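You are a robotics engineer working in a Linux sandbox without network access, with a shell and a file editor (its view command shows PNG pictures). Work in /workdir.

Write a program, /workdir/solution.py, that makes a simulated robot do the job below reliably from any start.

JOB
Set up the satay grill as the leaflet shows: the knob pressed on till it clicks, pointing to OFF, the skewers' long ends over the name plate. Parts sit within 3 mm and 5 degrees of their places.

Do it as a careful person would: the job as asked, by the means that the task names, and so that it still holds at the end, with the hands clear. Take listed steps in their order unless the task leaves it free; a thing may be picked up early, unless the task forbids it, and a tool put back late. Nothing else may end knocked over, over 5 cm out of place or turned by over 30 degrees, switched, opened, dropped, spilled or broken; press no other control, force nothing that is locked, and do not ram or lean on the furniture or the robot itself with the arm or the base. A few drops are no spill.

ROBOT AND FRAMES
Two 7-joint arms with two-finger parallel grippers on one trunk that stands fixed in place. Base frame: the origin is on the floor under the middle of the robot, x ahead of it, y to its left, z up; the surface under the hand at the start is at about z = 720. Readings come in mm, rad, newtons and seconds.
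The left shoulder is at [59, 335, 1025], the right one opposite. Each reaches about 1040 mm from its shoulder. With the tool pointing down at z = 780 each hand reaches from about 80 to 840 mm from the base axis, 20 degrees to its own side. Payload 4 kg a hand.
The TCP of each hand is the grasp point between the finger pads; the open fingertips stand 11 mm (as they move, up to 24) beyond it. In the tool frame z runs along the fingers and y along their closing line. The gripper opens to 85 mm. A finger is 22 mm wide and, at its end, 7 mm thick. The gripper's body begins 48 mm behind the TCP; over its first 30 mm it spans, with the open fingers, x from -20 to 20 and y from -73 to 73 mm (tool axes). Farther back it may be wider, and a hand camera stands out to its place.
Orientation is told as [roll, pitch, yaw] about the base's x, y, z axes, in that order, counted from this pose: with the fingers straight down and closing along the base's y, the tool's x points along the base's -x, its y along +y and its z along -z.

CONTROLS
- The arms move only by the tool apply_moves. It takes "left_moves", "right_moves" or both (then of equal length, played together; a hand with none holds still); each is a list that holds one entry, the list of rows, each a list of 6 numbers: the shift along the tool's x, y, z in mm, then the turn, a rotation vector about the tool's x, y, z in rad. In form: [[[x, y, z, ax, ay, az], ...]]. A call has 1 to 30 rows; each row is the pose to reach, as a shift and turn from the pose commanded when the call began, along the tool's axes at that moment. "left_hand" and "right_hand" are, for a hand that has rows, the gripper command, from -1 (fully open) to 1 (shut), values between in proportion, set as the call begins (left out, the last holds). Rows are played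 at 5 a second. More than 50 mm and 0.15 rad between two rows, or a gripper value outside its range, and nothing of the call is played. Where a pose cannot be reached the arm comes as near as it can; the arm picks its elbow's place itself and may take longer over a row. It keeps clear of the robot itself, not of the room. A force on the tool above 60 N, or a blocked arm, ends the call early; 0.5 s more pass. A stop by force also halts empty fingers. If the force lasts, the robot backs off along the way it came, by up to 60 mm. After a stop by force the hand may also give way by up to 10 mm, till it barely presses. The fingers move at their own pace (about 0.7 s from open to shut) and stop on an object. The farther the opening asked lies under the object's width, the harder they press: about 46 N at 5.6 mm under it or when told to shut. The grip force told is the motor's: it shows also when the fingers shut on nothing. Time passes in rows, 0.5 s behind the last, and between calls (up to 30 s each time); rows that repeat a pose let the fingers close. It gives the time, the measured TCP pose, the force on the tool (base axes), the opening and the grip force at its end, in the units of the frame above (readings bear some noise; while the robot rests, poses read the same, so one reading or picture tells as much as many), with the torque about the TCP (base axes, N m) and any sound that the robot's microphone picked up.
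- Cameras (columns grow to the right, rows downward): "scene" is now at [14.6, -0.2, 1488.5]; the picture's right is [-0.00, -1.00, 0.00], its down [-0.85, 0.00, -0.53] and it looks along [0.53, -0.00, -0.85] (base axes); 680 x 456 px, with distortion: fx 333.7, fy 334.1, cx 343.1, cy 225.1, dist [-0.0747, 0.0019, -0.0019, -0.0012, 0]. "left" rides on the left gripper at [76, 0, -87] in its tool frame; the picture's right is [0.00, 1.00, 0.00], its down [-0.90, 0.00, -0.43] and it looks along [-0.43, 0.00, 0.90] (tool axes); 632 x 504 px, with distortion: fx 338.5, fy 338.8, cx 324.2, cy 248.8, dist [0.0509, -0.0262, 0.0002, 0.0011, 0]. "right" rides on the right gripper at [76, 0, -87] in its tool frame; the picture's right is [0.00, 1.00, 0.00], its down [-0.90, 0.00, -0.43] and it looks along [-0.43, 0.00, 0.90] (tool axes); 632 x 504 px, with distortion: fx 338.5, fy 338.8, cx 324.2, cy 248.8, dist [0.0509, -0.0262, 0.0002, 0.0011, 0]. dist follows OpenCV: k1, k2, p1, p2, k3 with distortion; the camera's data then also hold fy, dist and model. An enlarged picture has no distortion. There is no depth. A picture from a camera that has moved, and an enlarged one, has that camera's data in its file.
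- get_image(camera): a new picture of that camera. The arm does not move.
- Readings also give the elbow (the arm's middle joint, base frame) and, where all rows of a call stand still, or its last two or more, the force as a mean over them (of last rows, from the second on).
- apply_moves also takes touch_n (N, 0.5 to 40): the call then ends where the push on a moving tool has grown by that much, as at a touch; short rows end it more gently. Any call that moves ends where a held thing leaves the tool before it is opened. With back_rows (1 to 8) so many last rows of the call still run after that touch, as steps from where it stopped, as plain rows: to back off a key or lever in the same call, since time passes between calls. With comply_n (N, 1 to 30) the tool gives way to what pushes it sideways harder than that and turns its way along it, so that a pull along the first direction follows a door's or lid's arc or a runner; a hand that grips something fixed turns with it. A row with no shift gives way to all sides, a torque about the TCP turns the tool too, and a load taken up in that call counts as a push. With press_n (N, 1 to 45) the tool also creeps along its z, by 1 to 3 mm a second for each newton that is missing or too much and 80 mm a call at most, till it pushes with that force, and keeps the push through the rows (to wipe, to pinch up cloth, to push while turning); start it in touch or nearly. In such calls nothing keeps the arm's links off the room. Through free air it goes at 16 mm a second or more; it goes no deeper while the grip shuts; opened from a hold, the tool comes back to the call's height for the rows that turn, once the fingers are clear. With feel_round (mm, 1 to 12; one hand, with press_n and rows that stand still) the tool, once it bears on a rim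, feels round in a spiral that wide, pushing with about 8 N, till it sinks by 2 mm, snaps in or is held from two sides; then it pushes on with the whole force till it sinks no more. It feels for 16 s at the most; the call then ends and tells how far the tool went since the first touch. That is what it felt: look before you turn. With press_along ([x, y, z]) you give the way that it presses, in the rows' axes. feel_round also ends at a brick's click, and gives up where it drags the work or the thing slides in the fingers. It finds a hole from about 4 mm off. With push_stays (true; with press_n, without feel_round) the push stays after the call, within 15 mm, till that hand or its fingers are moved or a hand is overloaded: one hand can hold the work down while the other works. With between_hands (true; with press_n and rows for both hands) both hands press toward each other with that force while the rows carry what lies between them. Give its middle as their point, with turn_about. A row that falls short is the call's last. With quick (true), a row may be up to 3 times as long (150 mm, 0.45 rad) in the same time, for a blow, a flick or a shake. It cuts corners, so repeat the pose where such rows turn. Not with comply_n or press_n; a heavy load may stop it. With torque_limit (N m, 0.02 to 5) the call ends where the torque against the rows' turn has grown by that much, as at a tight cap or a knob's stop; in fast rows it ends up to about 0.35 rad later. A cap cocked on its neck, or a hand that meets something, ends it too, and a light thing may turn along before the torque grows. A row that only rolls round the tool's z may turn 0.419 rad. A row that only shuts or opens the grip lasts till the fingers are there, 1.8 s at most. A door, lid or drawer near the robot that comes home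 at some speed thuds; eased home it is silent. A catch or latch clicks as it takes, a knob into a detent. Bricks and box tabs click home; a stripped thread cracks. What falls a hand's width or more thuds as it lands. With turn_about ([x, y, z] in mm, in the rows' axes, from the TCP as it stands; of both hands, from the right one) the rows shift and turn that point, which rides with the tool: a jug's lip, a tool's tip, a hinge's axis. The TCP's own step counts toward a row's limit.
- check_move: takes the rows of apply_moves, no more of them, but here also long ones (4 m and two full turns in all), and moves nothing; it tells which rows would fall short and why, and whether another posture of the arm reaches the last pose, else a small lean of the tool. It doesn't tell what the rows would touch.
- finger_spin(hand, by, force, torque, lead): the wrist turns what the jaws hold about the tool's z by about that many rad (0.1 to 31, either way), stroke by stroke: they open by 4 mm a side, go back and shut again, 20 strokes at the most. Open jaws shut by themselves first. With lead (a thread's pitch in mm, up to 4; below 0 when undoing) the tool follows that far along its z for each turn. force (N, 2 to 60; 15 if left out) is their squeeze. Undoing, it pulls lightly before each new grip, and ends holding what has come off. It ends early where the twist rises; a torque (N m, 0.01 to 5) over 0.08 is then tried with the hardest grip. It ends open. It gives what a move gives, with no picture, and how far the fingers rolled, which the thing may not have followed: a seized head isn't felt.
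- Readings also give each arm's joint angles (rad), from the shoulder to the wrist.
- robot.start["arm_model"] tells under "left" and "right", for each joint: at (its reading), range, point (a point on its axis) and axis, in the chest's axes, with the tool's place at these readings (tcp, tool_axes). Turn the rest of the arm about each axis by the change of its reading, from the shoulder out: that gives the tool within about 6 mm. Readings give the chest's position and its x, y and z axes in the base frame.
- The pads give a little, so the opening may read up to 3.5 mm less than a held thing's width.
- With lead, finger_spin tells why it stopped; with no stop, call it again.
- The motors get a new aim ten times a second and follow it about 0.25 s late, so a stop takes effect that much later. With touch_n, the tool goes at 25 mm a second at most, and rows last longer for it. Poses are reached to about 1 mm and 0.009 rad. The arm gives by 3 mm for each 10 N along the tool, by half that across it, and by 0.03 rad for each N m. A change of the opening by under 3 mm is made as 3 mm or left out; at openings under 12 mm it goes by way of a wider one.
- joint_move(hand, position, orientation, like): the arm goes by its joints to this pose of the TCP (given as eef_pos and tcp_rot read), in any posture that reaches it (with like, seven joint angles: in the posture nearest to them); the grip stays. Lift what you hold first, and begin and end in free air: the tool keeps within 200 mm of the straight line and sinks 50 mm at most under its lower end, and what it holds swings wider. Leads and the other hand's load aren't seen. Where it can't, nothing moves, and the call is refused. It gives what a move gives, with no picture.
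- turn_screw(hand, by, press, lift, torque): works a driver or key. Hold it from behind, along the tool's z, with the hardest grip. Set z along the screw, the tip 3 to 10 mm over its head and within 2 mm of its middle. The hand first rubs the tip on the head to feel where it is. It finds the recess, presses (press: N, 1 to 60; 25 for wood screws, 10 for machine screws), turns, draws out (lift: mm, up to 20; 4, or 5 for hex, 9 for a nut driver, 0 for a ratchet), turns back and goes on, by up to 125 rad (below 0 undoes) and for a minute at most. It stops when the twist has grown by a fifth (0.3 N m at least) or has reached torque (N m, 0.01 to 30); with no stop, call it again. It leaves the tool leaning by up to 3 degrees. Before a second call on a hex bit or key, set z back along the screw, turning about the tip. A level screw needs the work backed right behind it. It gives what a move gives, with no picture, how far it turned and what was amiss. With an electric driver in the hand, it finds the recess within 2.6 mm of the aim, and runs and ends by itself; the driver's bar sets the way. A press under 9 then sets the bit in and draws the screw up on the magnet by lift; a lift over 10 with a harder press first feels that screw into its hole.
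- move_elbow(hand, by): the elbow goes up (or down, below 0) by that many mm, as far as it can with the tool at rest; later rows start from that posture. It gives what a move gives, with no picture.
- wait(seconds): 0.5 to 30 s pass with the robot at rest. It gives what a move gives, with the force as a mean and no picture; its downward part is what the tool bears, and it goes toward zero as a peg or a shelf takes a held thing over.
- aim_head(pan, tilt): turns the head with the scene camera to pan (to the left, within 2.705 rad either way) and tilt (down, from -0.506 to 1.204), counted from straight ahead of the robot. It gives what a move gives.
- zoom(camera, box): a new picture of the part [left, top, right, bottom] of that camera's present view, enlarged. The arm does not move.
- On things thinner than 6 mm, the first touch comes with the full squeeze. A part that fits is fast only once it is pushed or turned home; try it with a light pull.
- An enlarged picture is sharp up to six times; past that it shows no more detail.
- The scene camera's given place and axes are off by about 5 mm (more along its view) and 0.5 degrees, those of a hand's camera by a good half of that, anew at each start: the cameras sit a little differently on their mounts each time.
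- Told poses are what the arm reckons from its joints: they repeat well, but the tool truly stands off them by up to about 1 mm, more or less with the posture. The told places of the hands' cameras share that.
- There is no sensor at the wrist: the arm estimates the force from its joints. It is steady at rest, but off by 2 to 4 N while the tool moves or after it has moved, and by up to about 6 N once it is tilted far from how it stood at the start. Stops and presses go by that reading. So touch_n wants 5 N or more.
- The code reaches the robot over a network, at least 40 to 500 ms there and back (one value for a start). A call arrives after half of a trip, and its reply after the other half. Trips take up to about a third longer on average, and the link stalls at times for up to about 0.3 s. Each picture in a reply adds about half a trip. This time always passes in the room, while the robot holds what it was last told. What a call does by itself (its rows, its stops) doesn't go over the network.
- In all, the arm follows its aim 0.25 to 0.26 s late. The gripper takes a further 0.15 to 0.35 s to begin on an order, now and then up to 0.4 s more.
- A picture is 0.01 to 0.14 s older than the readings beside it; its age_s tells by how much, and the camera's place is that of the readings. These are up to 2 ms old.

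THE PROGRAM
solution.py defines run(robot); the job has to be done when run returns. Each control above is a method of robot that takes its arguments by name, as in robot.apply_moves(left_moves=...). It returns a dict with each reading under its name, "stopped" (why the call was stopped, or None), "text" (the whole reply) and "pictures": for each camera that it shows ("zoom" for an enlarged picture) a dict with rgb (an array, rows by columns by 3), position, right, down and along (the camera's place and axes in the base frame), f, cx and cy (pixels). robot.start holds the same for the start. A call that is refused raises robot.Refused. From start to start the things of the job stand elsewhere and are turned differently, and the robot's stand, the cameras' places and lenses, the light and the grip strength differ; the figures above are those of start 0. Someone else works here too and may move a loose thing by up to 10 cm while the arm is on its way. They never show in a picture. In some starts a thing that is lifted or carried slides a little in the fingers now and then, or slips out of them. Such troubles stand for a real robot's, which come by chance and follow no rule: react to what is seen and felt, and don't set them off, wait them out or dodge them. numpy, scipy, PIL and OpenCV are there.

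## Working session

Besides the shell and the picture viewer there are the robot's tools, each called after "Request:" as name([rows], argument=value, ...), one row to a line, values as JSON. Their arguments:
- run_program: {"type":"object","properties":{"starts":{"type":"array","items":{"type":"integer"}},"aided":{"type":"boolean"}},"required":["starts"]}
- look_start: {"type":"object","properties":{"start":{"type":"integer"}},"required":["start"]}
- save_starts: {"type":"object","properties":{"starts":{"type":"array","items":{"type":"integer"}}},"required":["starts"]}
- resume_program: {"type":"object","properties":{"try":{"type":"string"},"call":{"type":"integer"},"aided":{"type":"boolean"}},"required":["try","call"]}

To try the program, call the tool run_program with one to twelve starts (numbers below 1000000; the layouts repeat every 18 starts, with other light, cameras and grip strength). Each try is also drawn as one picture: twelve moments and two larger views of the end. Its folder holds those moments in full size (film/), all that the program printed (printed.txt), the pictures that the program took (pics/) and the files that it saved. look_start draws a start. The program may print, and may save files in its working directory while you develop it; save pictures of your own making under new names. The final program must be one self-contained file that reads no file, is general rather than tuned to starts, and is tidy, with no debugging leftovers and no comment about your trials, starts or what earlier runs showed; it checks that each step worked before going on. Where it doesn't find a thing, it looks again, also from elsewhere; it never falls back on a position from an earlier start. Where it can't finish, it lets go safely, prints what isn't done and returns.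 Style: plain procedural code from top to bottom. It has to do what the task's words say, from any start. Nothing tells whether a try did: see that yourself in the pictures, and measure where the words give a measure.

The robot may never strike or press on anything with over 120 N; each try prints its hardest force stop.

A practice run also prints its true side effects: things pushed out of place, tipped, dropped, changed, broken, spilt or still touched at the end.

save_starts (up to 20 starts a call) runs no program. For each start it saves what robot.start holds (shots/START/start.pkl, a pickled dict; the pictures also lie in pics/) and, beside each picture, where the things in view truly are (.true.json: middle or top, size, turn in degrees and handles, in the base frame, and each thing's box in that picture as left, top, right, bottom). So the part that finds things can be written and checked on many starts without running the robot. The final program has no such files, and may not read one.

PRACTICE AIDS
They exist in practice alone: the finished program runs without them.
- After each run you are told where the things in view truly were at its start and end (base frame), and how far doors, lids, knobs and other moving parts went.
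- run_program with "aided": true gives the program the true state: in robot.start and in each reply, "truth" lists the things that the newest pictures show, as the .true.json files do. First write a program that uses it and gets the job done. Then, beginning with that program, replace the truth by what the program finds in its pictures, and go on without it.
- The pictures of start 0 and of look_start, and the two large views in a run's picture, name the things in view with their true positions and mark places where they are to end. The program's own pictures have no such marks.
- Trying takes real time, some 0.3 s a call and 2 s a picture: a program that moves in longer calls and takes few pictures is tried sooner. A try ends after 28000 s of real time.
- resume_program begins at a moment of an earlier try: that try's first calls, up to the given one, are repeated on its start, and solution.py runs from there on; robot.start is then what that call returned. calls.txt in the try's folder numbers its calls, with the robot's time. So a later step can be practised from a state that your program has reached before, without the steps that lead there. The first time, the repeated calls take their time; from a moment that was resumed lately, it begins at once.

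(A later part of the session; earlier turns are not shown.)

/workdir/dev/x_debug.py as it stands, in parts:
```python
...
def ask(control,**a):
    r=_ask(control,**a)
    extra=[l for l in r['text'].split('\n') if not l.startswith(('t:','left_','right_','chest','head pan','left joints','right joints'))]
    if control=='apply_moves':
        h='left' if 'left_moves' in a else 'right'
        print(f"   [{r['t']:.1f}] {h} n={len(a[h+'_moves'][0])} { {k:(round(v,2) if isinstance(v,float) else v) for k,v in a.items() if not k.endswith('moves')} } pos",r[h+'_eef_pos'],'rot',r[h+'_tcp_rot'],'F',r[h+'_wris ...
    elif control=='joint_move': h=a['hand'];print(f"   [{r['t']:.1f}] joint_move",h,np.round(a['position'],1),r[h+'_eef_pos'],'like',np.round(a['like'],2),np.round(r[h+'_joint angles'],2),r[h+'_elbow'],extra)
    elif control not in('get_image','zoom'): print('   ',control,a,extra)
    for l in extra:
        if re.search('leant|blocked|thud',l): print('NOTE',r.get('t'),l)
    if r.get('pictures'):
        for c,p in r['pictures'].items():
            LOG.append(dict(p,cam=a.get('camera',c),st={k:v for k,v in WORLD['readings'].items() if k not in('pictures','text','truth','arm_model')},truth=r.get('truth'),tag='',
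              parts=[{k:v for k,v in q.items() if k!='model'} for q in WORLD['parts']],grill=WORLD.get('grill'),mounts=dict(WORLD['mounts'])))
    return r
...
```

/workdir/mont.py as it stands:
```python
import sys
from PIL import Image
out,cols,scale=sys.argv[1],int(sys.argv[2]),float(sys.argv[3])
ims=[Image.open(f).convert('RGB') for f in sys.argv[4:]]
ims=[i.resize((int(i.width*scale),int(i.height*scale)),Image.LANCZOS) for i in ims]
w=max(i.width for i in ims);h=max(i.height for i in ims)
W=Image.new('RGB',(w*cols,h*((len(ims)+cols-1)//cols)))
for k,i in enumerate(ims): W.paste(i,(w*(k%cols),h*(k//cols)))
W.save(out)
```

Request:
run_program(starts=[102,108,105], aided=true)

```text
start 102: the program ran to its end; ended at 1001 s after 468 calls; force stops 0; side effects: none; picture: runs/025_start102/film.png
truly, at the start (base frame, mm): drip liner middle [554.0, -445.0, 744.0], turned -157.0 degrees; burner tube middle [439.0, 30.0, 756.0], turned -90.0 degrees; flame tent middle [475.0, -301.0, 751.0], turned 0.0 degrees; flame tent middle [585.0, -301.0, 751.0], turned 0.0 degrees; flame tent middle [718.0, -297.0, 751.0], turned -175.0 degrees; notched rail middle [526.0, 20.0, 748.0], turned -90.0 degrees; notched rail middle [483.0, 20.0, 748.0], turned -90.0 degrees; satay skewer middle [460.0, 300.0, 748.0], turned 0.0 degrees; satay skewer middle [510.0, 300.0, 748.0], turned 0.0 degrees; satay skewer middle [560.0, 300.0, 748.0], turned 0.0 degrees; satay skewer middle [610.0, 300.0, 748.0], turned 0.0 degrees; satay skewer middle [660.0, 300.0, 748.0], turned 0.0 degrees; satay skewer middle [710.0, 300.0, 748.0], turned 0.0 degrees; grill knob middle [493.0, -166.0, 749.0], turned 104.0 degrees; grill body middle [635.0, -44.0,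 784.0], turned -90.0 degrees; grill board middle [585.0, -30.0, 739.0], turned -90.0 degrees
truly, at the end (base frame, mm): drip liner middle [635.0, -5.0, 764.0], turned -90.0 degrees; burner tube middle [635.0, -6.0, 782.0], turned -90.0 degrees; flame tent middle [635.0, 79.0, 809.0], turned -90.0 degrees; flame tent middle [636.0, -6.0, 809.0], turned 90.0 degrees; flame tent middle [635.0, -89.0, 809.0], turned -90.0 degrees; notched rail middle [574.0, -5.0, 833.0], turned -90.0 degrees; notched rail middle [697.0, -5.0, 833.0], turned -90.0 degrees; satay skewer middle [616.0, -100.0, 838.0], turned -90.0 degrees; satay skewer middle [617.0, -61.0, 837.0], turned -90.0 degrees; satay skewer middle [616.0, -24.0, 838.0], turned -91.0 degrees; satay skewer middle [616.0, 14.0, 837.0], turned -90.0 degrees; satay skewer middle [616.0, 52.0, 837.0], turned -91.0 degrees; satay skewer middle [615.0, 89.0, 837.0], turned -90.0 degrees; grill knob middle [575.0, -177.0, 829.0], turned -90.0 degrees; leaf platter middle [585.0, 301.0, 737.0], turned -90.0 degrees; grill body middle [635.0, -44.0, 784.0], turned -90.0 degrees
knob SLID 54 [ 0.35 -1.09 -6.06] [0.   0.11 0.  ]
knob SLID 61 [ 0.57 -3.02 -5.83] [-0.   -0.09  0.  ]
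knob SLID 62 [-2.12  0.48 -2.93] [-0.01 -0.21  0.01]
knob SLID 68 [-0.15 -1.7  -5.67] [-0.   -0.01 -0.  ]
knob SLID 75 [-0.36 -0.16  5.7 ] [-0.01  2.69 -0.02]
knob SLID 77 [  0.81   0.62 -10.73] [-0.02  0.29 -0.05]
knob SLID 78 [-0.52  0.57 -2.79] [-0.02 -2.1  -0.04]
Done: the grill is set up as the leaflet shows.

start 108: the program ran to its end; ended at 872 s after 354 calls; force stops 0; side effects: none; picture: runs/025_start108/film.png
truly, at the start (base frame, mm): drip liner middle [581.0, -442.0, 744.0], turned 168.0 degrees; burner tube middle [389.0, 30.0, 756.0], turned -90.0 degrees; flame tent middle [400.0, -271.0, 751.0], turned 77.0 degrees; flame tent middle [535.0, -301.0, 751.0], turned 0.0 degrees; flame tent middle [645.0, -301.0, 751.0], turned 0.0 degrees; notched rail middle [476.0, 20.0, 748.0], turned -90.0 degrees; notched rail middle [433.0, 20.0, 748.0], turned -90.0 degrees; satay skewer middle [410.0, 300.0, 748.0], turned 0.0 degrees; satay skewer middle [460.0, 300.0, 748.0], turned 0.0 degrees; satay skewer middle [510.0, 300.0, 748.0], turned 0.0 degrees; satay skewer middle [560.0, 300.0, 748.0], turned 0.0 degrees; satay skewer middle [610.0, 300.0, 748.0], turned 0.0 degrees; satay skewer middle [660.0, 300.0, 748.0], turned 0.0 degrees; grill knob middle [356.0, -143.0, 742.0], turned 113.0 degrees; grill body middle [585.0, -44.0, 784.0], turned -90.0 degrees; leaf platter middle [535.0, 301.0, 737.0], turned -90.0 degrees
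truly, at the end (base frame, mm): drip liner middle [585.0, -5.0, 764.0], turned -90.0 degrees; burner tube middle [585.0, -5.0, 782.0], turned -90.0 degrees; flame tent middle [585.0, 79.0, 809.0], turned 90.0 degrees; flame tent middle [585.0, -5.0, 809.0], turned 90.0 degrees; flame tent middle [585.0, -89.0, 809.0], turned 90.0 degrees; notched rail middle [523.0, -5.0, 833.0], turned -90.0 degrees; notched rail middle [647.0, -5.0, 833.0], turned -90.0 degrees; satay skewer middle [565.0, -100.0, 838.0], turned -91.0 degrees; satay skewer middle [566.0, -62.0, 838.0], turned -90.0 degrees; satay skewer middle [566.0, -24.0, 838.0], turned -90.0 degrees; satay skewer middle [567.0, 13.0, 838.0], turned -90.0 degrees; satay skewer middle [567.0, 53.0, 838.0], turned -90.0 degrees; satay skewer middle [567.0, 90.0, 838.0], turned -90.0 degrees; grill knob middle [525.0, -177.0, 829.0], turned -90.0 degrees; leaf platter middle [535.0, 301.0, 737.0], turned -90.0 degrees; grill body middle [585.0, -44.0, 784.0], turned -90.0 degrees
knob SLID 56 [-1.54  0.73 -5.08] [-0.03  3.01  0.01]
Done: the grill is set up as the leaflet shows.

start 105: the program ran to its end; ended at 786 s after 313 calls; force stops 0; side effects: none; picture: runs/025_start105/film.png
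truly, at the start (base frame, mm): drip liner middle [485.0, -425.0, 744.0], turned 0.0 degrees; burner tube middle [339.0, 30.0, 756.0], turned -90.0 degrees; flame tent middle [375.0, -301.0, 751.0], turned 0.0 degrees; flame tent middle [485.0, -301.0, 751.0], turned 0.0 degrees; flame tent middle [595.0, -301.0, 751.0], turned 0.0 degrees; notched rail middle [426.0, 20.0, 748.0], turned -90.0 degrees; notched rail middle [383.0, 20.0, 748.0], turned -90.0 degrees; satay skewer middle [360.0, 300.0, 748.0], turned 0.0 degrees; satay skewer middle [410.0, 300.0, 748.0], turned 0.0 degrees; satay skewer middle [460.0, 300.0, 748.0], turned 0.0 degrees; satay skewer middle [510.0, 300.0, 748.0], turned 0.0 degrees; satay skewer middle [560.0, 300.0, 748.0], turned 0.0 degrees; satay skewer middle [610.0, 300.0, 748.0], turned 0.0 degrees; grill knob middle [381.0, -159.0, 749.0], turned 171.0 degrees; grill body middle [535.0, -44.0, 784.0], turned -90.0 degrees; grill board middle [485.0, -30.0, 739.0], turned -90.0 degrees
truly, at the end (base frame, mm): drip liner middle [536.0, -5.0, 764.0], turned 90.0 degrees; burner tube middle [535.0, -6.0, 782.0], turned -90.0 degrees; flame tent middle [535.0, 79.0, 809.0], turned 90.0 degrees; flame tent middle [535.0, -5.0, 809.0], turned 89.0 degrees; flame tent middle [535.0, -90.0, 809.0], turned 90.0 degrees; notched rail middle [473.0, -6.0, 833.0], turned -90.0 degrees; notched rail middle [597.0, -6.0, 833.0], turned -90.0 degrees; satay skewer middle [516.0, -101.0, 838.0], turned -90.0 degrees; satay skewer middle [515.0, -63.0, 838.0], turned -90.0 degrees; satay skewer middle [515.0, -25.0, 838.0], turned -90.0 degrees; satay skewer middle [516.0, 14.0, 838.0], turned -90.0 degrees; satay skewer middle [517.0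, 51.0, 838.0], turned -90.0 degrees; satay skewer middle [516.0, 90.0, 838.0], turned -90.0 degrees; grill knob middle [475.0, -177.0, 829.0], turned -90.0 degrees; leaf platter middle [485.0, 301.0, 737.0], turned -90.0 degrees; grill body middle [535.0, -44.0, 784.0], turned -90.0 degrees
burner SLID 24 [-1.53 -0.29 -1.71] [ 0.37 -3.44 -0.  ]
Done: the grill is set up as the leaflet shows.
```

```bash
cd /workdir; grep -E "^(== )?knob" runs/025_start102/log.txt | sed 's/  */ /g' | cut -c1-190; grep -E "^(== )?knob" runs/025_start108/log.txt | sed 's/  */ /g' | cut -c1-190
```

```text
knob found #52 0.67 [ 0.48 0.31 -0.19] [0.38 0.17 1.22] est-truth [ 0.4 -0.9 -0.3] truth [493.0, -166.0, 749.0] 104.0 0
== knob located #52 [-81.12 10.11 -80.78] [ 0.26 -0.24 -165.14] cpu 122.0
knob plan #52 (np.float64(35.4), '[ 490.8 -157.37 777.15] [-24.04 -3.23 14.32]', 23)
knob hover #53 [-0.18 0.18 0.07] [-0.02 0.02 0.03] 0.71 1.06 est-truth [ 0.6 -1. -0.2] truth [493.0, -166.0, 749.0] 104.0 0
knob SLID 54 [ 0.35 -1.09 -6.06] [0. 0.11 0. ]
knob held #54 [ 0.35 -1.09 -6.06] [0. 0.11 0. ] [0.17 0.24 0.25] est-truth [ 0.1 -1.3 0.3] truth [494.0, -168.0, 790.0] 105.0 9
knob held #55 [0.25 0.23 0.19] [-0.01 0.1 0. ] [0.24 0.23 0.22] est-truth [-0.4 2.2 0.1] truth [575.0, -179.0, 850.0] -90.0 15
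knob grill #55 [0.42 0.19 0.12] [-0.01 -0. -0.02] [ 0.59 1347.37]
knob down #55 [ 0.31 0.04 12.98] [-0.17 -0.3 0.05]
knob held #56 [0.17 0.17 0.16] [-0. 0.06 0. ] [0.24 0.22 0.21] est-truth [-0.1 2. 0.6] truth [575.0, -179.0, 849.0] -90.0 15
knob grill #56 [0.64 0.17 0.18] [-0.01 -0. -0.06] [ 0.62 1341.84]
knob down #56 [ 0.27 0.13 13.07] [-0.11 -0.23 0.04]
knob held #57 [0.1 0.32 0.36] [-0.01 0.02 -0.01] [0.28 0.24 0.24] est-truth [0.2 2.1 0.7] truth [575.0, -179.0, 849.0] -90.0 14
knob grill #57 [0.42 0.1 0.32] [-0.01 0. -0. ] [ 0.61 1349.37]
knob down #57 [ 0.41 1.39 13.2 ] [-0.13 -0.22 -0.02]
knob held #58 [ 0.04 -0.09 -0.1 ] [ 0. -0.04 0. ] [0.29 0.24 0.28] est-truth [0.2 2. 0.5] truth [576.0, -180.0, 849.0] -90.0 13
knob grill #58 [0.36 0.08 0.15] [-0. -0. -0.02] [ 0.65 1336.9 ]
knob down #58 [ 0.67 0.11 13.18] [-0.13 -0.25 -0. ]
knob found #59 0.68 [-0.58 0.46 -3.63] [-0.18 0.4 -0.09] est-truth [ 0.4 -1.1 -0.3] truth [493.0, -166.0, 749.0] 104.0 0
== knob located #59 [-81.11 9.9 -80.79] [ 0.23 -0.1 -165.35] cpu 128.1
knob plan #59 (np.float64(35.3), '[ 490.87 -157.65 777.16] [-23.94 -3.16 14.12]', 23)
knob hover #60 [-0.21 0.38 0.01] [ 0. 0.03 -0.02] 0.71 1.05 est-truth [ 0.7 -1.5 -0.3] truth [493.0, -166.0, 749.0] 104.0 0
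knob SLID 61 [ 0.57 -3.02 -5.83] [-0. -0.09 0. ]
knob held #61 [ 0.57 -3.02 -5.83] [-0. -0.09 0. ] [0.17 0.25 0.24] est-truth [ 0.4 0.5 -0.4] truth [493.0, -169.0, 790.0] 104.0 10
knob SLID 62 [-2.12 0.48 -2.93] [-0.01 -0.21 0.01]
knob held #62 [-2.12 0.48 -2.93] [-0.01 -0.21 0.01] [0.23 0.25 0.27] est-truth [-2.6 -0.4 -2.5] truth [575.0, -177.0, 849.0] -90.0 13
knob grill #62 [0.5 0.14 0.18] [-0. -0. -0.01] [ 0.65 1363.02]
knob down #62 [-0.14 0.49 9. ] [-0.01 0.1 0.22]
knob held #63 [-0.22 0.03 -0.03] [-0.01 -0.06 0.01] [0.32 0.29 0.28] est-truth [-2.3 0.1 -2.5] truth [577.0, -178.0, 852.0] -91.0 13
knob grill #63 [0.4 0.26 0.21] [-0. 0. 0.01] [ 0.62 1381. ]
knob down #63 [0.36 0.71 8.94] [-0.01 0.05 0.2 ]
knob held #64 [ 0.05 -0.02 -0.2 ] [-0. 0.05 0.01] [0.32 0.28 0.28] est-truth [-3. -0.8 -3.4] truth [578.0, -177.0, 853.0] -90.0 13
knob grill #64 [0.62 0.02 0.16] [-0. -0. -0.01] [ 0.54 1377.5 ]
knob down #64 [ 0.92 -0.09 8.78] [-0.01 -0.08 0.13]
knob held #65 [-0.08 0.01 -0.08] [-0. 0.02 0.02] [0.33 0.29 0.29] est-truth [-2.9 -0.6 -2.7] truth [577.0, -177.0, 853.0] -90.0 12
knob grill #65 [0.37 0.02 0.11] [-0. -0. -0.01] [ 0.54 1383.23]
knob down #65 [ 0.39 -0.18 8.95] [-0.02 -0.06 0.26]
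knob found #66 0.66 [2.33 4.42 1.4 ] [0.23 0.15 0.19] est-truth [ 0.6 -1.3 -0.2] truth [491.0, -169.0, 749.0] 104.0 0
== knob located #66 [-82.85 6.69 -80.74] [ 0.4 -0.09 -165.61] cpu 133.9
knob plan #66 (np.float64(35.3), '[ 489.07 -160.85 777.21] [-23.94 -3.22 13.84]', 23)
knob hover #67 [ 0.05 -0.16 -0.11] [-0. 0.03 0.03] 0.69 1.04 est-truth [ 0.5 -1.2 -0.3] truth [491.0, -169.0, 749.0] 104.0 0
knob SLID 68 [-0.15 -1.7 -5.67] [-0. -0.01 -0. ]
knob held #68 [-0.15 -1.7 -5.67] [-0. -0.01 -0. ] [0.16 0.21 0.2 ] est-truth [ 0.1 -1.8 0.6] truth [492.0, -170.0, 790.0] 104.0 7
knob held #69 [ 0.11 -0.09 -0.13] [ 0. 0.09 -0.01] [0.25 0.21 0.21] est-truth [ 0.2 1.3 -0.6] truth [574.0, -179.0, 850.0] -90.0 17
knob grill #69 [0.59 0.09 0.09] [-0.01 -0. -0.05] [ 0.61 1333.86]
knob down #69 [-0.36 0.01 12.82] [0.12 0.2 0.13]
knob held #70 [-0.03 0.04 0.16] [-0. 0.01 -0.01] [0.25 0.22 0.22] est-truth [-0.2 1.6 -0.5] truth [575.0, -179.0, 850.0] -91.0 16
knob grill #70 [ 0.51 -0.13 0.05] [-0. -0. -0.06] [ 0.61 1348.37]
knob down #70 [-0.23 0.26 12.74] [ 0.11 -0.13 -0.28]
knob held #71 [-0.18 -0.22 0.1 ] [ 0. 0.05 -0.01] [0.28 0.23 0.25] est-truth [ 0.3 1.1 -0.1] truth [575.0, -179.0, 850.0] -90.0 16
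knob grill #71 [0.44 0.1 0.16] [-0.01 -0. -0.03] [ 0.62 1360.05]
knob down #71 [ 0.04 -0.65 13. ] [ 0.12 -0.03 0.19]
knob held #72 [-0. -0.22 -0.2 ] [ 0. 0.03 -0.02] [0.25 0.21 0.24] est-truth [-0.1 0.5 0.2] truth [575.0, -177.0, 849.0] -91.0 16
knob grill #72 [0.57 0.05 0.28] [-0.01 0. -0.02] [ 0.62 1360.31]
knob down #72 [ 0.17 -0.2 12.58] [0.13 0. 0.1 ]
knob found #73 0.66 [ 1.64 4.46 -3.85] [-0.09 -0.21 3.44] est-truth [ 0.2 -0.8 -0.2] truth [491.0, -174.0, 749.0] 108.0 0
== knob located #73 [-83.26 2.26 -80.67] [ 0.13 -0.21 -161.83] cpu 139.8
knob plan #73 (np.float64(41.9), '[ 488.14 -165.38 777.27] [-23.95 -3.84 17.59]', 23)
knob hover #74 [-0.31 -0.44 -0.02] [-0.01 0.03 0.01] 0.7 1.06 est-truth [ 0.4 -0.2 -0.2] truth [491.0, -174.0, 749.0] 108.0 0
knob SLID 75 [-0.36 -0.16 5.7 ] [-0.01 2.69 -0.02]
knob held #75 [-0.36 -0.16 5.7 ] [-0.01 2.69 -0.02] [0.19 0.3 0.34] est-truth [-0.6 2.8 12.2] truth [491.0, -176.0, 790.0] 108.0 13
knob held #76 [ 0.81 -1.31 1.23] [ 0.01 -0.5 -0.01] [0.23 0.34 0.35] est-truth [-0.3 -0. 13.5] truth [576.0, -179.0, 842.0] -91.0 11
knob grill #76 [0.41 0.03 0.17] [ 0. 0. -0.02] [ 0.72 1301.03]
knob down #76 [ 1.31 -1.65 25.45] [-0.18 -0.27 -0.04]
knob SLID 77 [ 0.81 0.62 -10.73] [-0.02 0.29 -0.05]
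knob held #77 [ 0.81 0.62 -10.73] [-0.02 0.29 -0.05] [0.35 0.37 0.34] est-truth [0.6 0.5 1.7] truth [577.0, -179.0, 842.0] -91.0 7
knob grill #77 [ 0.59 0.13 -0.04] [ 0. 0. -0.02] [ 0.55 1302.27]
knob down #77 [-0.03 0.56 4.01] [0.37 0.19 0.23]
knob SLID 78 [-0.52 0.57 -2.79] [-0.02 -2.1 -0.04]
knob held #78 [-0.52 0.57 -2.79] [-0.02 -2.1 -0.04] [0.43 0.46 0.49] est-truth [-0.7 -0. -0.5] truth [575.0, -177.0, 847.0] -90.0 5
knob grill #78 [0.23 0.36 0.28] [-0. 0. 0.02] [ 0.72 1371.28]
knob down #78 [-0.21 0.54 0.76] [ 0.07 -0.13 0.26]
knob found #79 0.52 [ 0.53 -0.29 0.02] [-0.22 -0.05 -1.17] est-truth [ 0.3 -0.4 0.8] truth [575.0, -177.0, 829.0] -90.0 0
== knob located #79 [0.82 0.05 0.3 ] [-0.22 -0.05 -1.15] cpu 144.4
knob grill #79 [ 0.52 0.06 -0.08] [ 0. 0. -0.03] [ 0.64 1535.36]
knob found #53 0.55 [ 0.54 0.92 -0.08] [ 3.15 -1.7 3.8 ] est-truth [ 0.6 -0. -0. ] truth [356.0, -143.0, 742.0] 113.0 38
knob found #54 0.53 [0.34 0.22 0.57] [ 0.73 -0.99 -0.11] est-truth [ 0.2 -0.1 0.4] truth [356.0, -143.0, 742.0] 113.0 38
== knob located #54 [-159.92 33.3 -84.25] [ 49.04 -12.33 -145.11] cpu 133.9
knob plan #54 (np.float64(32.9), '[ 342.28 -133.39 768.01] [-27.33 -20.75 16.64]', 23)
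knob hover #55 [ 0.07 -0.17 -0.2 ] [-0.03 0.05 0.01] 0.6 1.14 est-truth [0.2 0. 0.1] truth [356.0, -143.0, 742.0] 113.0 38
knob SLID 56 [-1.54 0.73 -5.08] [-0.03 3.01 0.01]
knob held #56 [-1.54 0.73 -5.08] [-0.03 3.01 0.01] [0.36 0.15 0.68] est-truth [ 2.1 -0.2 -1. ] truth [356.0, -145.0, 785.0] 102.0 49
knob held #57 [ 0.21 -0.29 -0.5 ] [ 0. -0.1 -0.06] [0.53 0.49 0.49] est-truth [-0.5 1.2 -3. ] truth [525.0, -179.0, 852.0] -90.0 0
knob grill #57 [ 0.15 0.79 -0.56] [ 0.01 0. -0.03] [ 0.58 2088.63]
knob down #57 [-0.34 0.54 6.19] [ 0.18 -0.01 -0.26]
knob held #58 [ 0.09 -0.07 -0.34] [ 0. -0.05 -0.05] [0.53 0.48 0.51] est-truth [-1.1 0.7 -3.7] truth [527.0, -177.0, 852.0] -90.0 1
knob grill #58 [ 0.34 0.5 -0.46] [ 0.01 -0. -0.08] [ 0.59 2126.85]
knob down #58 [-0.35 0.04 -0.17] [-0.29 -0. -0.18]
knob found #59 0.45 [-0.19 -0.1 0.43] [-0.18 -0.17 -1.54] est-truth [-0.6 0.6 0.4] truth [525.0, -177.0, 829.0] -90.0 0
== knob located #59 [-0.08 0.47 -0.06] [-0.17 -0.17 -1.61] cpu 138.6
knob grill #59 [-0.39 0.66 -0.3 ] [ 0.01 -0.01 0.04] [ 0.58 1512.09]
```

```bash
cd /workdir; cat dev/s1.py | head -60; cat dev/k8.py
```

```text
exec(open('/workdir/dev/util.py').read());load('p0_head','p1_solid','p2_shapes','p3_edge','p4_search','p5_motion')
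import glob
np.set_printoptions(suppress=True,linewidth=200,precision=2)
def hv(p,M):
    c=p['cam'];v=make_view(p,M.get(c))
    if c!='scene': v['tool']=toolpose(p['st'],c);v['blockers']=[(gripper(p['st'][c+'_grip_width']),v['tool'])]
    return v
if __name__=='__main__':
    L=pickle.load(open('/workdir/runs/010_start0/log.pkl','rb'));M=L[20]['mounts'];ims=[]
    for i in(0,17,10):
        v=hv(L[i],M)
        for ps in(('steel','black','white'),('red','brass','meat')): ims.append((np.dstack([paint_map(v,p) for p in ps])*255).astype(np.uint8))
        e=edge_map(v,2);ims.append((np.dstack([e*.5+.5,np.linalg.norm(e,axis=-1)])*255*open_area(v,[])[...,None]).astype(np.uint8))
    sheet([cv2.resize(i,None,fx=.75,fy=.75) for i in ims],3)
import re,glob,numpy as np
for d in sorted(glob.glob('/workdir/runs/01[0-3]_*')+glob.glob('/workdir/runs/02[0-9]_*')):
    try: L=open(d+'/log.txt').read().split('\n')
    except OSError: continue
    out=[];stage=0;w=0
    for l in L:
        if re.match(r'\w+ hover',l): stage=0;kind=l.split()[0];holding=True
        m=re.match(r'(\w+) held #\d+ \[([^\]]*)\] \[([^\]]*)\]',l)
        if m:
            stage+=1;t=np.array(m[2].split(),float);r=np.array(m[3].split(),float)
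            if np.linalg.norm(t)>2.5 or np.linalg.norm(r)>2.8: out.append(f"{m[1]}@{stage} z{t[2]:.0f} r{np.linalg.norm(r):.0f}")
        m=re.match(r'\s+\[\S+\] \w+ n=\d+ (\{[^}]*\}).* w (\S+) (\S+) elb',l)
        if m:
            if float(m[2])<1 and w>1.5 and '_hand' not in m[1]: out.append(f"DROP {kind}@{stage}")
            w=float(m[2])
    if out: print(d[14:],'; '.join(out))
```

```bash
cd /workdir; P=runs/024_start108/pics; python3 mont.py pics/m.png 8 0.32 $(ls $P/*_right.png | tail -n +10); P=runs/024_start105/pics; python3 mont.py pics/m2.png 9 0.28 $(ls $P/*_right.png | tail -n +10) $(ls $P/*_left.png | tail -n +9)
```

```text
(no output)
```

View /workdir/pics/m.png

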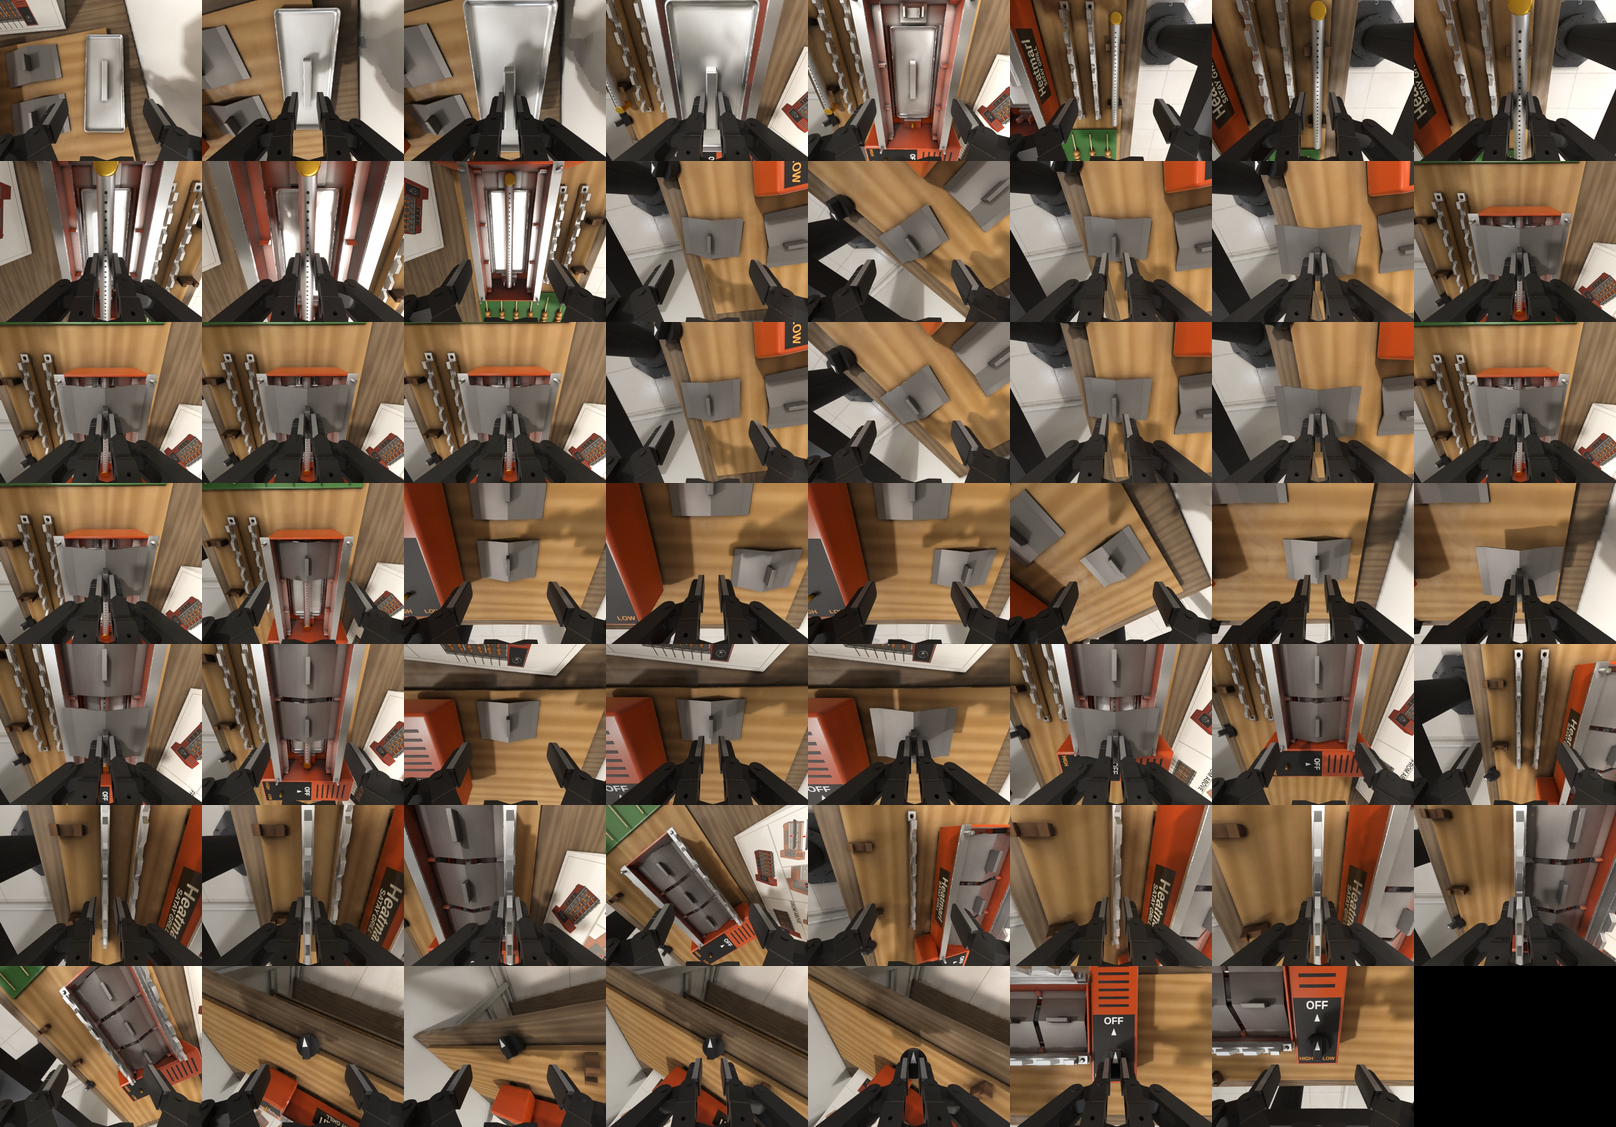

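View /workdir/pics/m2.png

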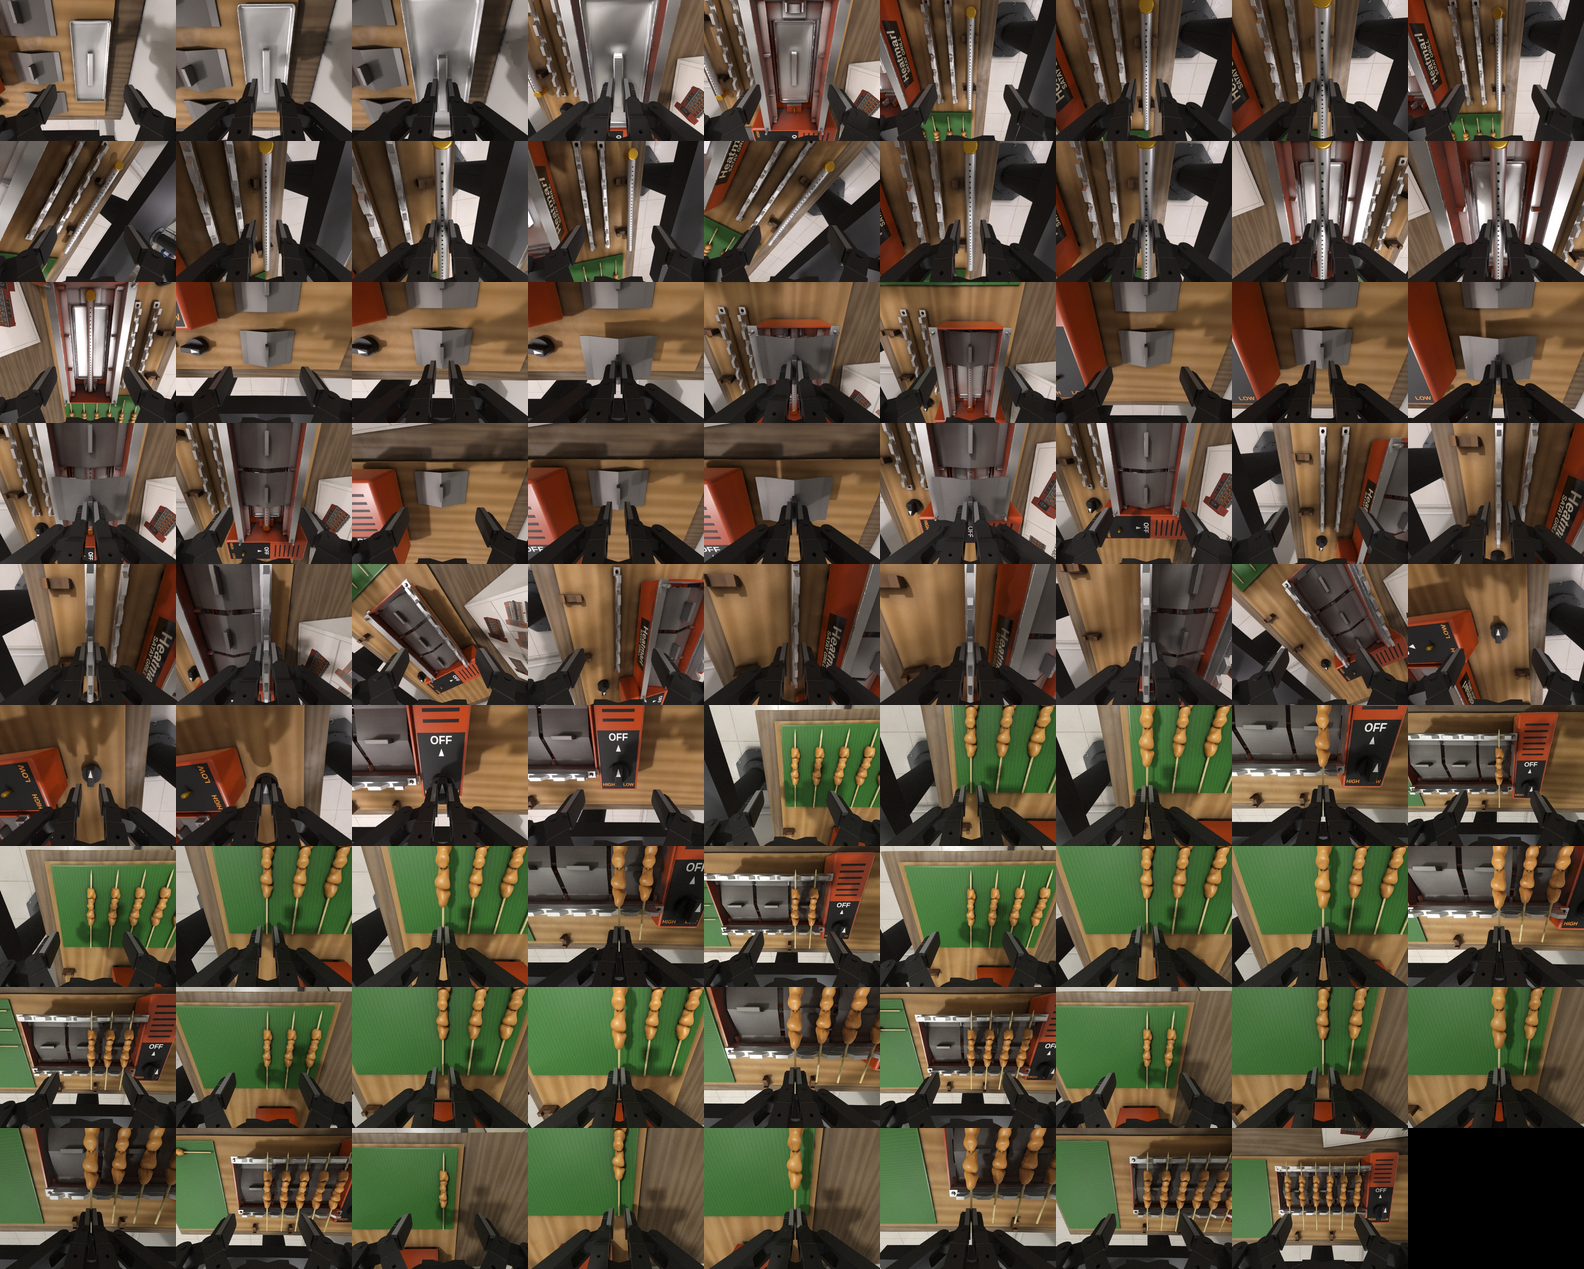

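```bash
cd /workdir; P=runs/024_start105/pics; F=($(ls $P/*_right.png | tail -n +15 | head -14)); echo ${F[@]##*/}; python3 mont.py pics/m.png 3 0.8 ${F[1]} ${F[5]} ${F[9]} ${F[2]} ${F[6]} ${F[10]}; grep -E "^(== )?burner" runs/025_start105/log.txt | sed 's/  */ /g' | cut -c1-190; python3 dev/k8.py
```

```text
075_right.png 078_right.png 085_right.png 091_right.png 094_right.png 098_right.png 104_right.png 109_right.png 112_right.png 116_right.png 121_right.png 124_right.png 126_right.png 132_right.png
burner found #21 0.58 [ 0.45 0.43 -0.03] [ 4.16 0.19 -0.42] est-truth [ 0.1 -0.9 0.1] truth [339.0, 30.0, 756.0] -90.0 0
== burner located #21 [ -34.15 -196.1 -25.94] [0. 0.01 0.06] cpu 60.5
burner plan #21 (np.float64(12.9), '[339. 9.64 776.77] [ 0.01 -0.01 89.83]', 27)
burner hover #22 [-0.49 0.17 -0.02] [ 0. -0.03 -0.05] 0.63 1.08 est-truth [ 0.2 -0.4 0.1] truth [339.0, 30.0, 756.0] -90.0 0
burner held #23 [0.17 0.58 0.09] [-0.85 -0.02 -0.07] [0.82 0.78 0.78] est-truth [ 0.3 -0.2 0.1] truth [339.0, 30.0, 798.0] -90.0 0
burner SLID 24 [-1.53 -0.29 -1.71] [ 0.37 -3.44 -0. ]
burner held #24 [-1.53 -0.29 -1.71] [ 0.37 -3.44 -0. ] [0.25 0.44 0.73] est-truth [ 0.4 -0.4 0.4] truth [534.0, -4.0, 840.0] -90.0 4
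burner grill #24 [0.02 0.36 0.54] [-0.01 -0. 0.04] [ 0.61 1849.48]
burner held #25 [-0.13 -0.07 -0.08] [ 0.18 0.06 -0.14] [0.8 0.76 0.76] est-truth [ 0.2 0.5 -0.3] truth [535.0, -6.0, 803.0] -90.0 1
burner grill #25 [-0.1 0.27 0.55] [-0. 0. 0.05] [ 0.69 1739.83]
burner down #25 [-0.1 -0.33 -0.43] [-0.13 0.1 -0.1 ]
burner found #26 0.54 [ 0.25 -0.12 -0.37] [-0. 0.02 -0.05] est-truth [-0.2 0.2 0.2] truth [535.0, -6.0, 782.0] -90.0 0
== burner located #26 [-0.03 -0.21 0.18] [-0.01 0.02 0. ] cpu 65.5
burner grill #26 [-0.04 0.44 0.29] [ 0. -0. 0.02] [ 0.7 4020.72]
010_start0 rail@2 z-3 r0; rail@2 z2 r1; rail@3 z-2 r1
010_start14 tent@2 z-7 r1; knob@2 z-3 r0
010_start17 rail@3 z-3 r0
010_start7 liner@2 z-5 r1; tent@2 z-10 r2; DROP tent@0; rail@2 z-4 r0
011_start18 liner@2 z-5 r0; tent@2 z-7 r0; rail@2 z3 r1; rail@3 z4 r2; rail@4 z-1 r6; rail@5 z6 r2; rail@1 z2 r0
011_start24 liner@2 z-5 r1; tent@2 z-4 r0; tent@2 z-7 r0
012_start14 tent@2 z-4 r1
012_start18 tent@2 z-4 r0
012_start24 DROP skewer@1
012_start25 DROP skewer@0
013_start37 liner@2 z-6 r0; DROP tent@0
013_start38 tent@2 z-4 r0
013_start39 DROP liner@0; tent@2 z-5 r0
013_start45 DROP tent@0; tent@2 z-8 r1; DROP rail@1
020_start63 liner@1 z-3 r0
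020_start64 tent@2 z-5 r0
020_start67 liner@1 z-3 r0; liner@2 z3 r0
020_start69 DROP burner@0
020_start71 liner@3 z-6 r0; rail@2 z-3 r1
021_start72 tent@1 z0 r4; knob@1 z-4 r0
021_start73 liner@2 z-3 r0
021_start76 DROP liner@1; burner@2 z-1 r3; DROP rail@0
022_start78 knob@1 z-6 r1
022_start79 tent@1 z-12 r0; DROP tent@1; knob@1 z-0 r3
022_start84 knob@1 z-6 r0; knob@2 z-3 r3
022_start86 liner@1 z-11 r1; tent@2 z-4 r1
023_start0 knob@1 z-4 r1
023_start5 DROP liner@0; DROP liner@0; DROP liner@0; DROP liner@0
023_start8 liner@2 z-5 r1; DROP tent@1
025_start102 knob@1 z-6 r0; knob@1 z-6 r0; knob@2 z-3 r0; knob@1 z-6 r0; knob@1 z6 r3; knob@3 z-11 r0; knob@4 z-3 r2
025_start105 burner@2 z-2 r3
025_start108 knob@1 z-5 r3
```

View /workdir/pics/m.png

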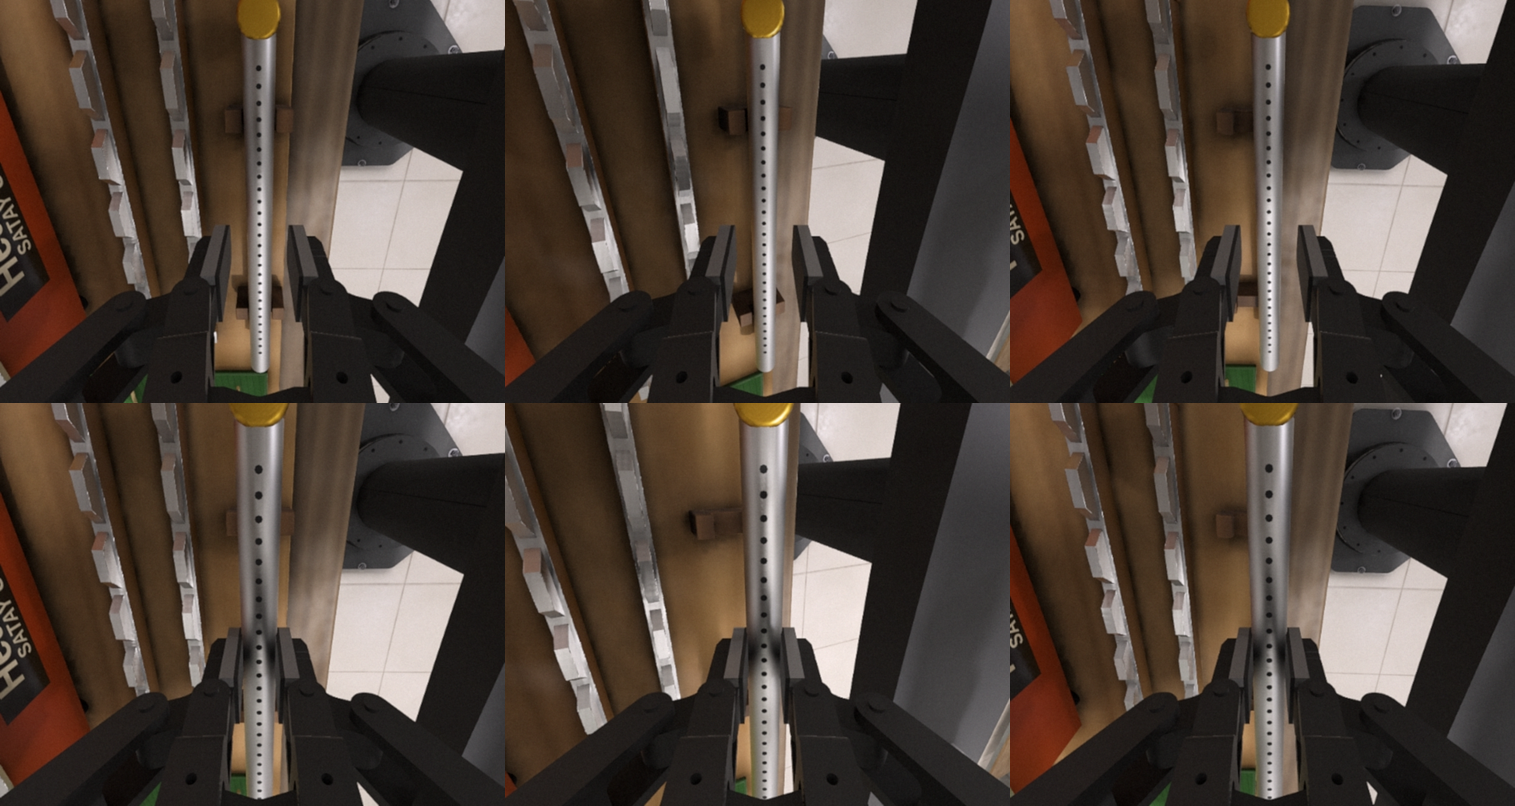

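```bash
cd /workdir; sed -n 60,112p runs/024_start105/calls.txt | tr '\n' ';' | sed 's/apply_moves/am/g; s/get_image/IMG/g; s/  */ /g'; echo; cat runs/024_start105/pics/085_right.json | head -c 900; echo; cat dev/util.py | head -40; P=runs/024_start105/pics; python3 mont.py pics/m.png 3 0.8 $P/075_right.png $P/091_right.png $P/094_right.png $P/109_right.png $P/112_right.png; ls $P | grep right.png | tr '\n' ' '
```

```text
60 171.3 s am;61 173.2 s am;62 173.4 s IMG;63 175.5 s am;64 176.8 s am;65 179.2 s am;66 181.3 s am;67 184.2 s am;68 184.4 s IMG;69 187.0 s am;70 189.1 s am;71 191.8 s am;72 194.0 s am;73 194.2 s IMG;74 200.9 s am;75 201.1 s IMG;76 211.9 s am;77 214.5 s am;78 214.7 s IMG;79 216.8 s am;80 219.3 s am;81 221.6 s am;82 224.5 s am;83 224.7 s IMG;84 227.9 s am;85 229.9 s am;86 232.7 s am;87 236.3 s am;88 236.5 s IMG;89 248.4 s am;90 248.5 s IMG;91 263.6 s am;92 266.1 s am;93 266.3 s IMG;94 268.4 s am;95 270.9 s am;96 272.9 s am;97 275.8 s am;98 276.0 s IMG;99 281.8 s am;100 282.0 s IMG;101 285.1 s am;102 285.3 s IMG;103 287.2 s am;104 289.4 s am;105 291.5 s am;106 294.3 s am;107 296.2 s am;108 296.4 s IMG;109 303.9 s am;110 304.1 s IMG;111 308.4 s am;112 310.1 s am;
{"position": [339.4, -66.2, 906.2], "right": [-1.0, 0.0072, -0.0001], "down": [0.0064, 0.9034, 0.4288], "along": [0.0032, 0.4288, -0.9034], "f": 338.5, "cx": 324.2, "cy": 248.8, "fy": 338.8, "dist": [0.0509, -0.0262, 0.0002, 0.0011, 0], "model": "radial", "age_s": 0.038}
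import sys,pickle,json,os,time
from PIL import Image
def load(*names):
    for f in names: exec(open(f'/workdir/dev/{f}.py').read(),globals())
R0=np.diag([-1.,1,-1]) if 'np' in globals() else None
def toolpose(st,cam):
    return frame(st[cam+'_eef_pos'],Rotation.from_euler('xyz',st[cam+'_tcp_rot']).as_matrix()@np.diag([-1.,1,-1]))
def draw(view,items,sc=1.5,hull=False,text=None):
    im=cv2.resize(view['rgb'].astype(np.uint8),None,fx=sc,fy=sc,interpolation=cv2.INTER_CUBIC)
    for m,T in items:
        if hull:
            u,d=project(view,carry(T,m['hull']));U=u[d>0]
        else:
            idx=outline_points(view,m,T,[o for o in items if o[1] is not T])
            if len(idx)==0: continue
            U=project(view,carry(T,m['points'][idx]))[0]
        for u in U:
            u=(u+.5)*sc-.5
            if abs(u).max()<5000: cv2.circle(im,(int(u[0]*16),int(u[1]*16)),10,(0,255,0),-1,cv2.LINE_AA,4)
    if text: cv2.putText(im,text,(3,12),0,.45,(0,255,255),1,cv2.LINE_AA)
    return im
def sheet(ims,cols,out='/workdir/pics/m.png'):
    h=max(i.shape[0] for i in ims);w=max(i.shape[1] for i in ims)
    W=np.zeros((h*((len(ims)+cols-1)//cols),w*cols,3),np.uint8)
    for k,i in enumerate(ims): W[h*(k//cols):h*(k//cols)+i.shape[0],w*(k%cols):w*(k%cols)+i.shape[1]]=i
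    Image.fromarray(W).save(out)
000_right.png 028_right.png 031_right.png 033_right.png 036_right.png 038_right.png 041_right.png 043_right.png 046_right.png 049_right.png 053_right.png 060_right.png 063_right.png 072_right.png 075_right.png 078_right.png 085_right.png 091_right.png 094_right.png 098_right.png 104_right.png 109_right.png 112_right.png 116_right.png 121_right.png 124_right.png 126_right.png 132_right.png 135_right.png 138_right.png 145_right.png 147_right.png 156_right.png 158_right.png 162_right.png 169_right.png 172_right.png 180_right.png 183_right.png 186_right.png 191_right.png 194_right.png 202_right.png 205_right.png 208_right.png 215_right.png 218_right.png 225_right.png 228_right.png 231_right.png 238_right.png 240_right.png 246_right.png 249_right.png 252_right.png 259_right.png 261_right.png 271_right.png 
```

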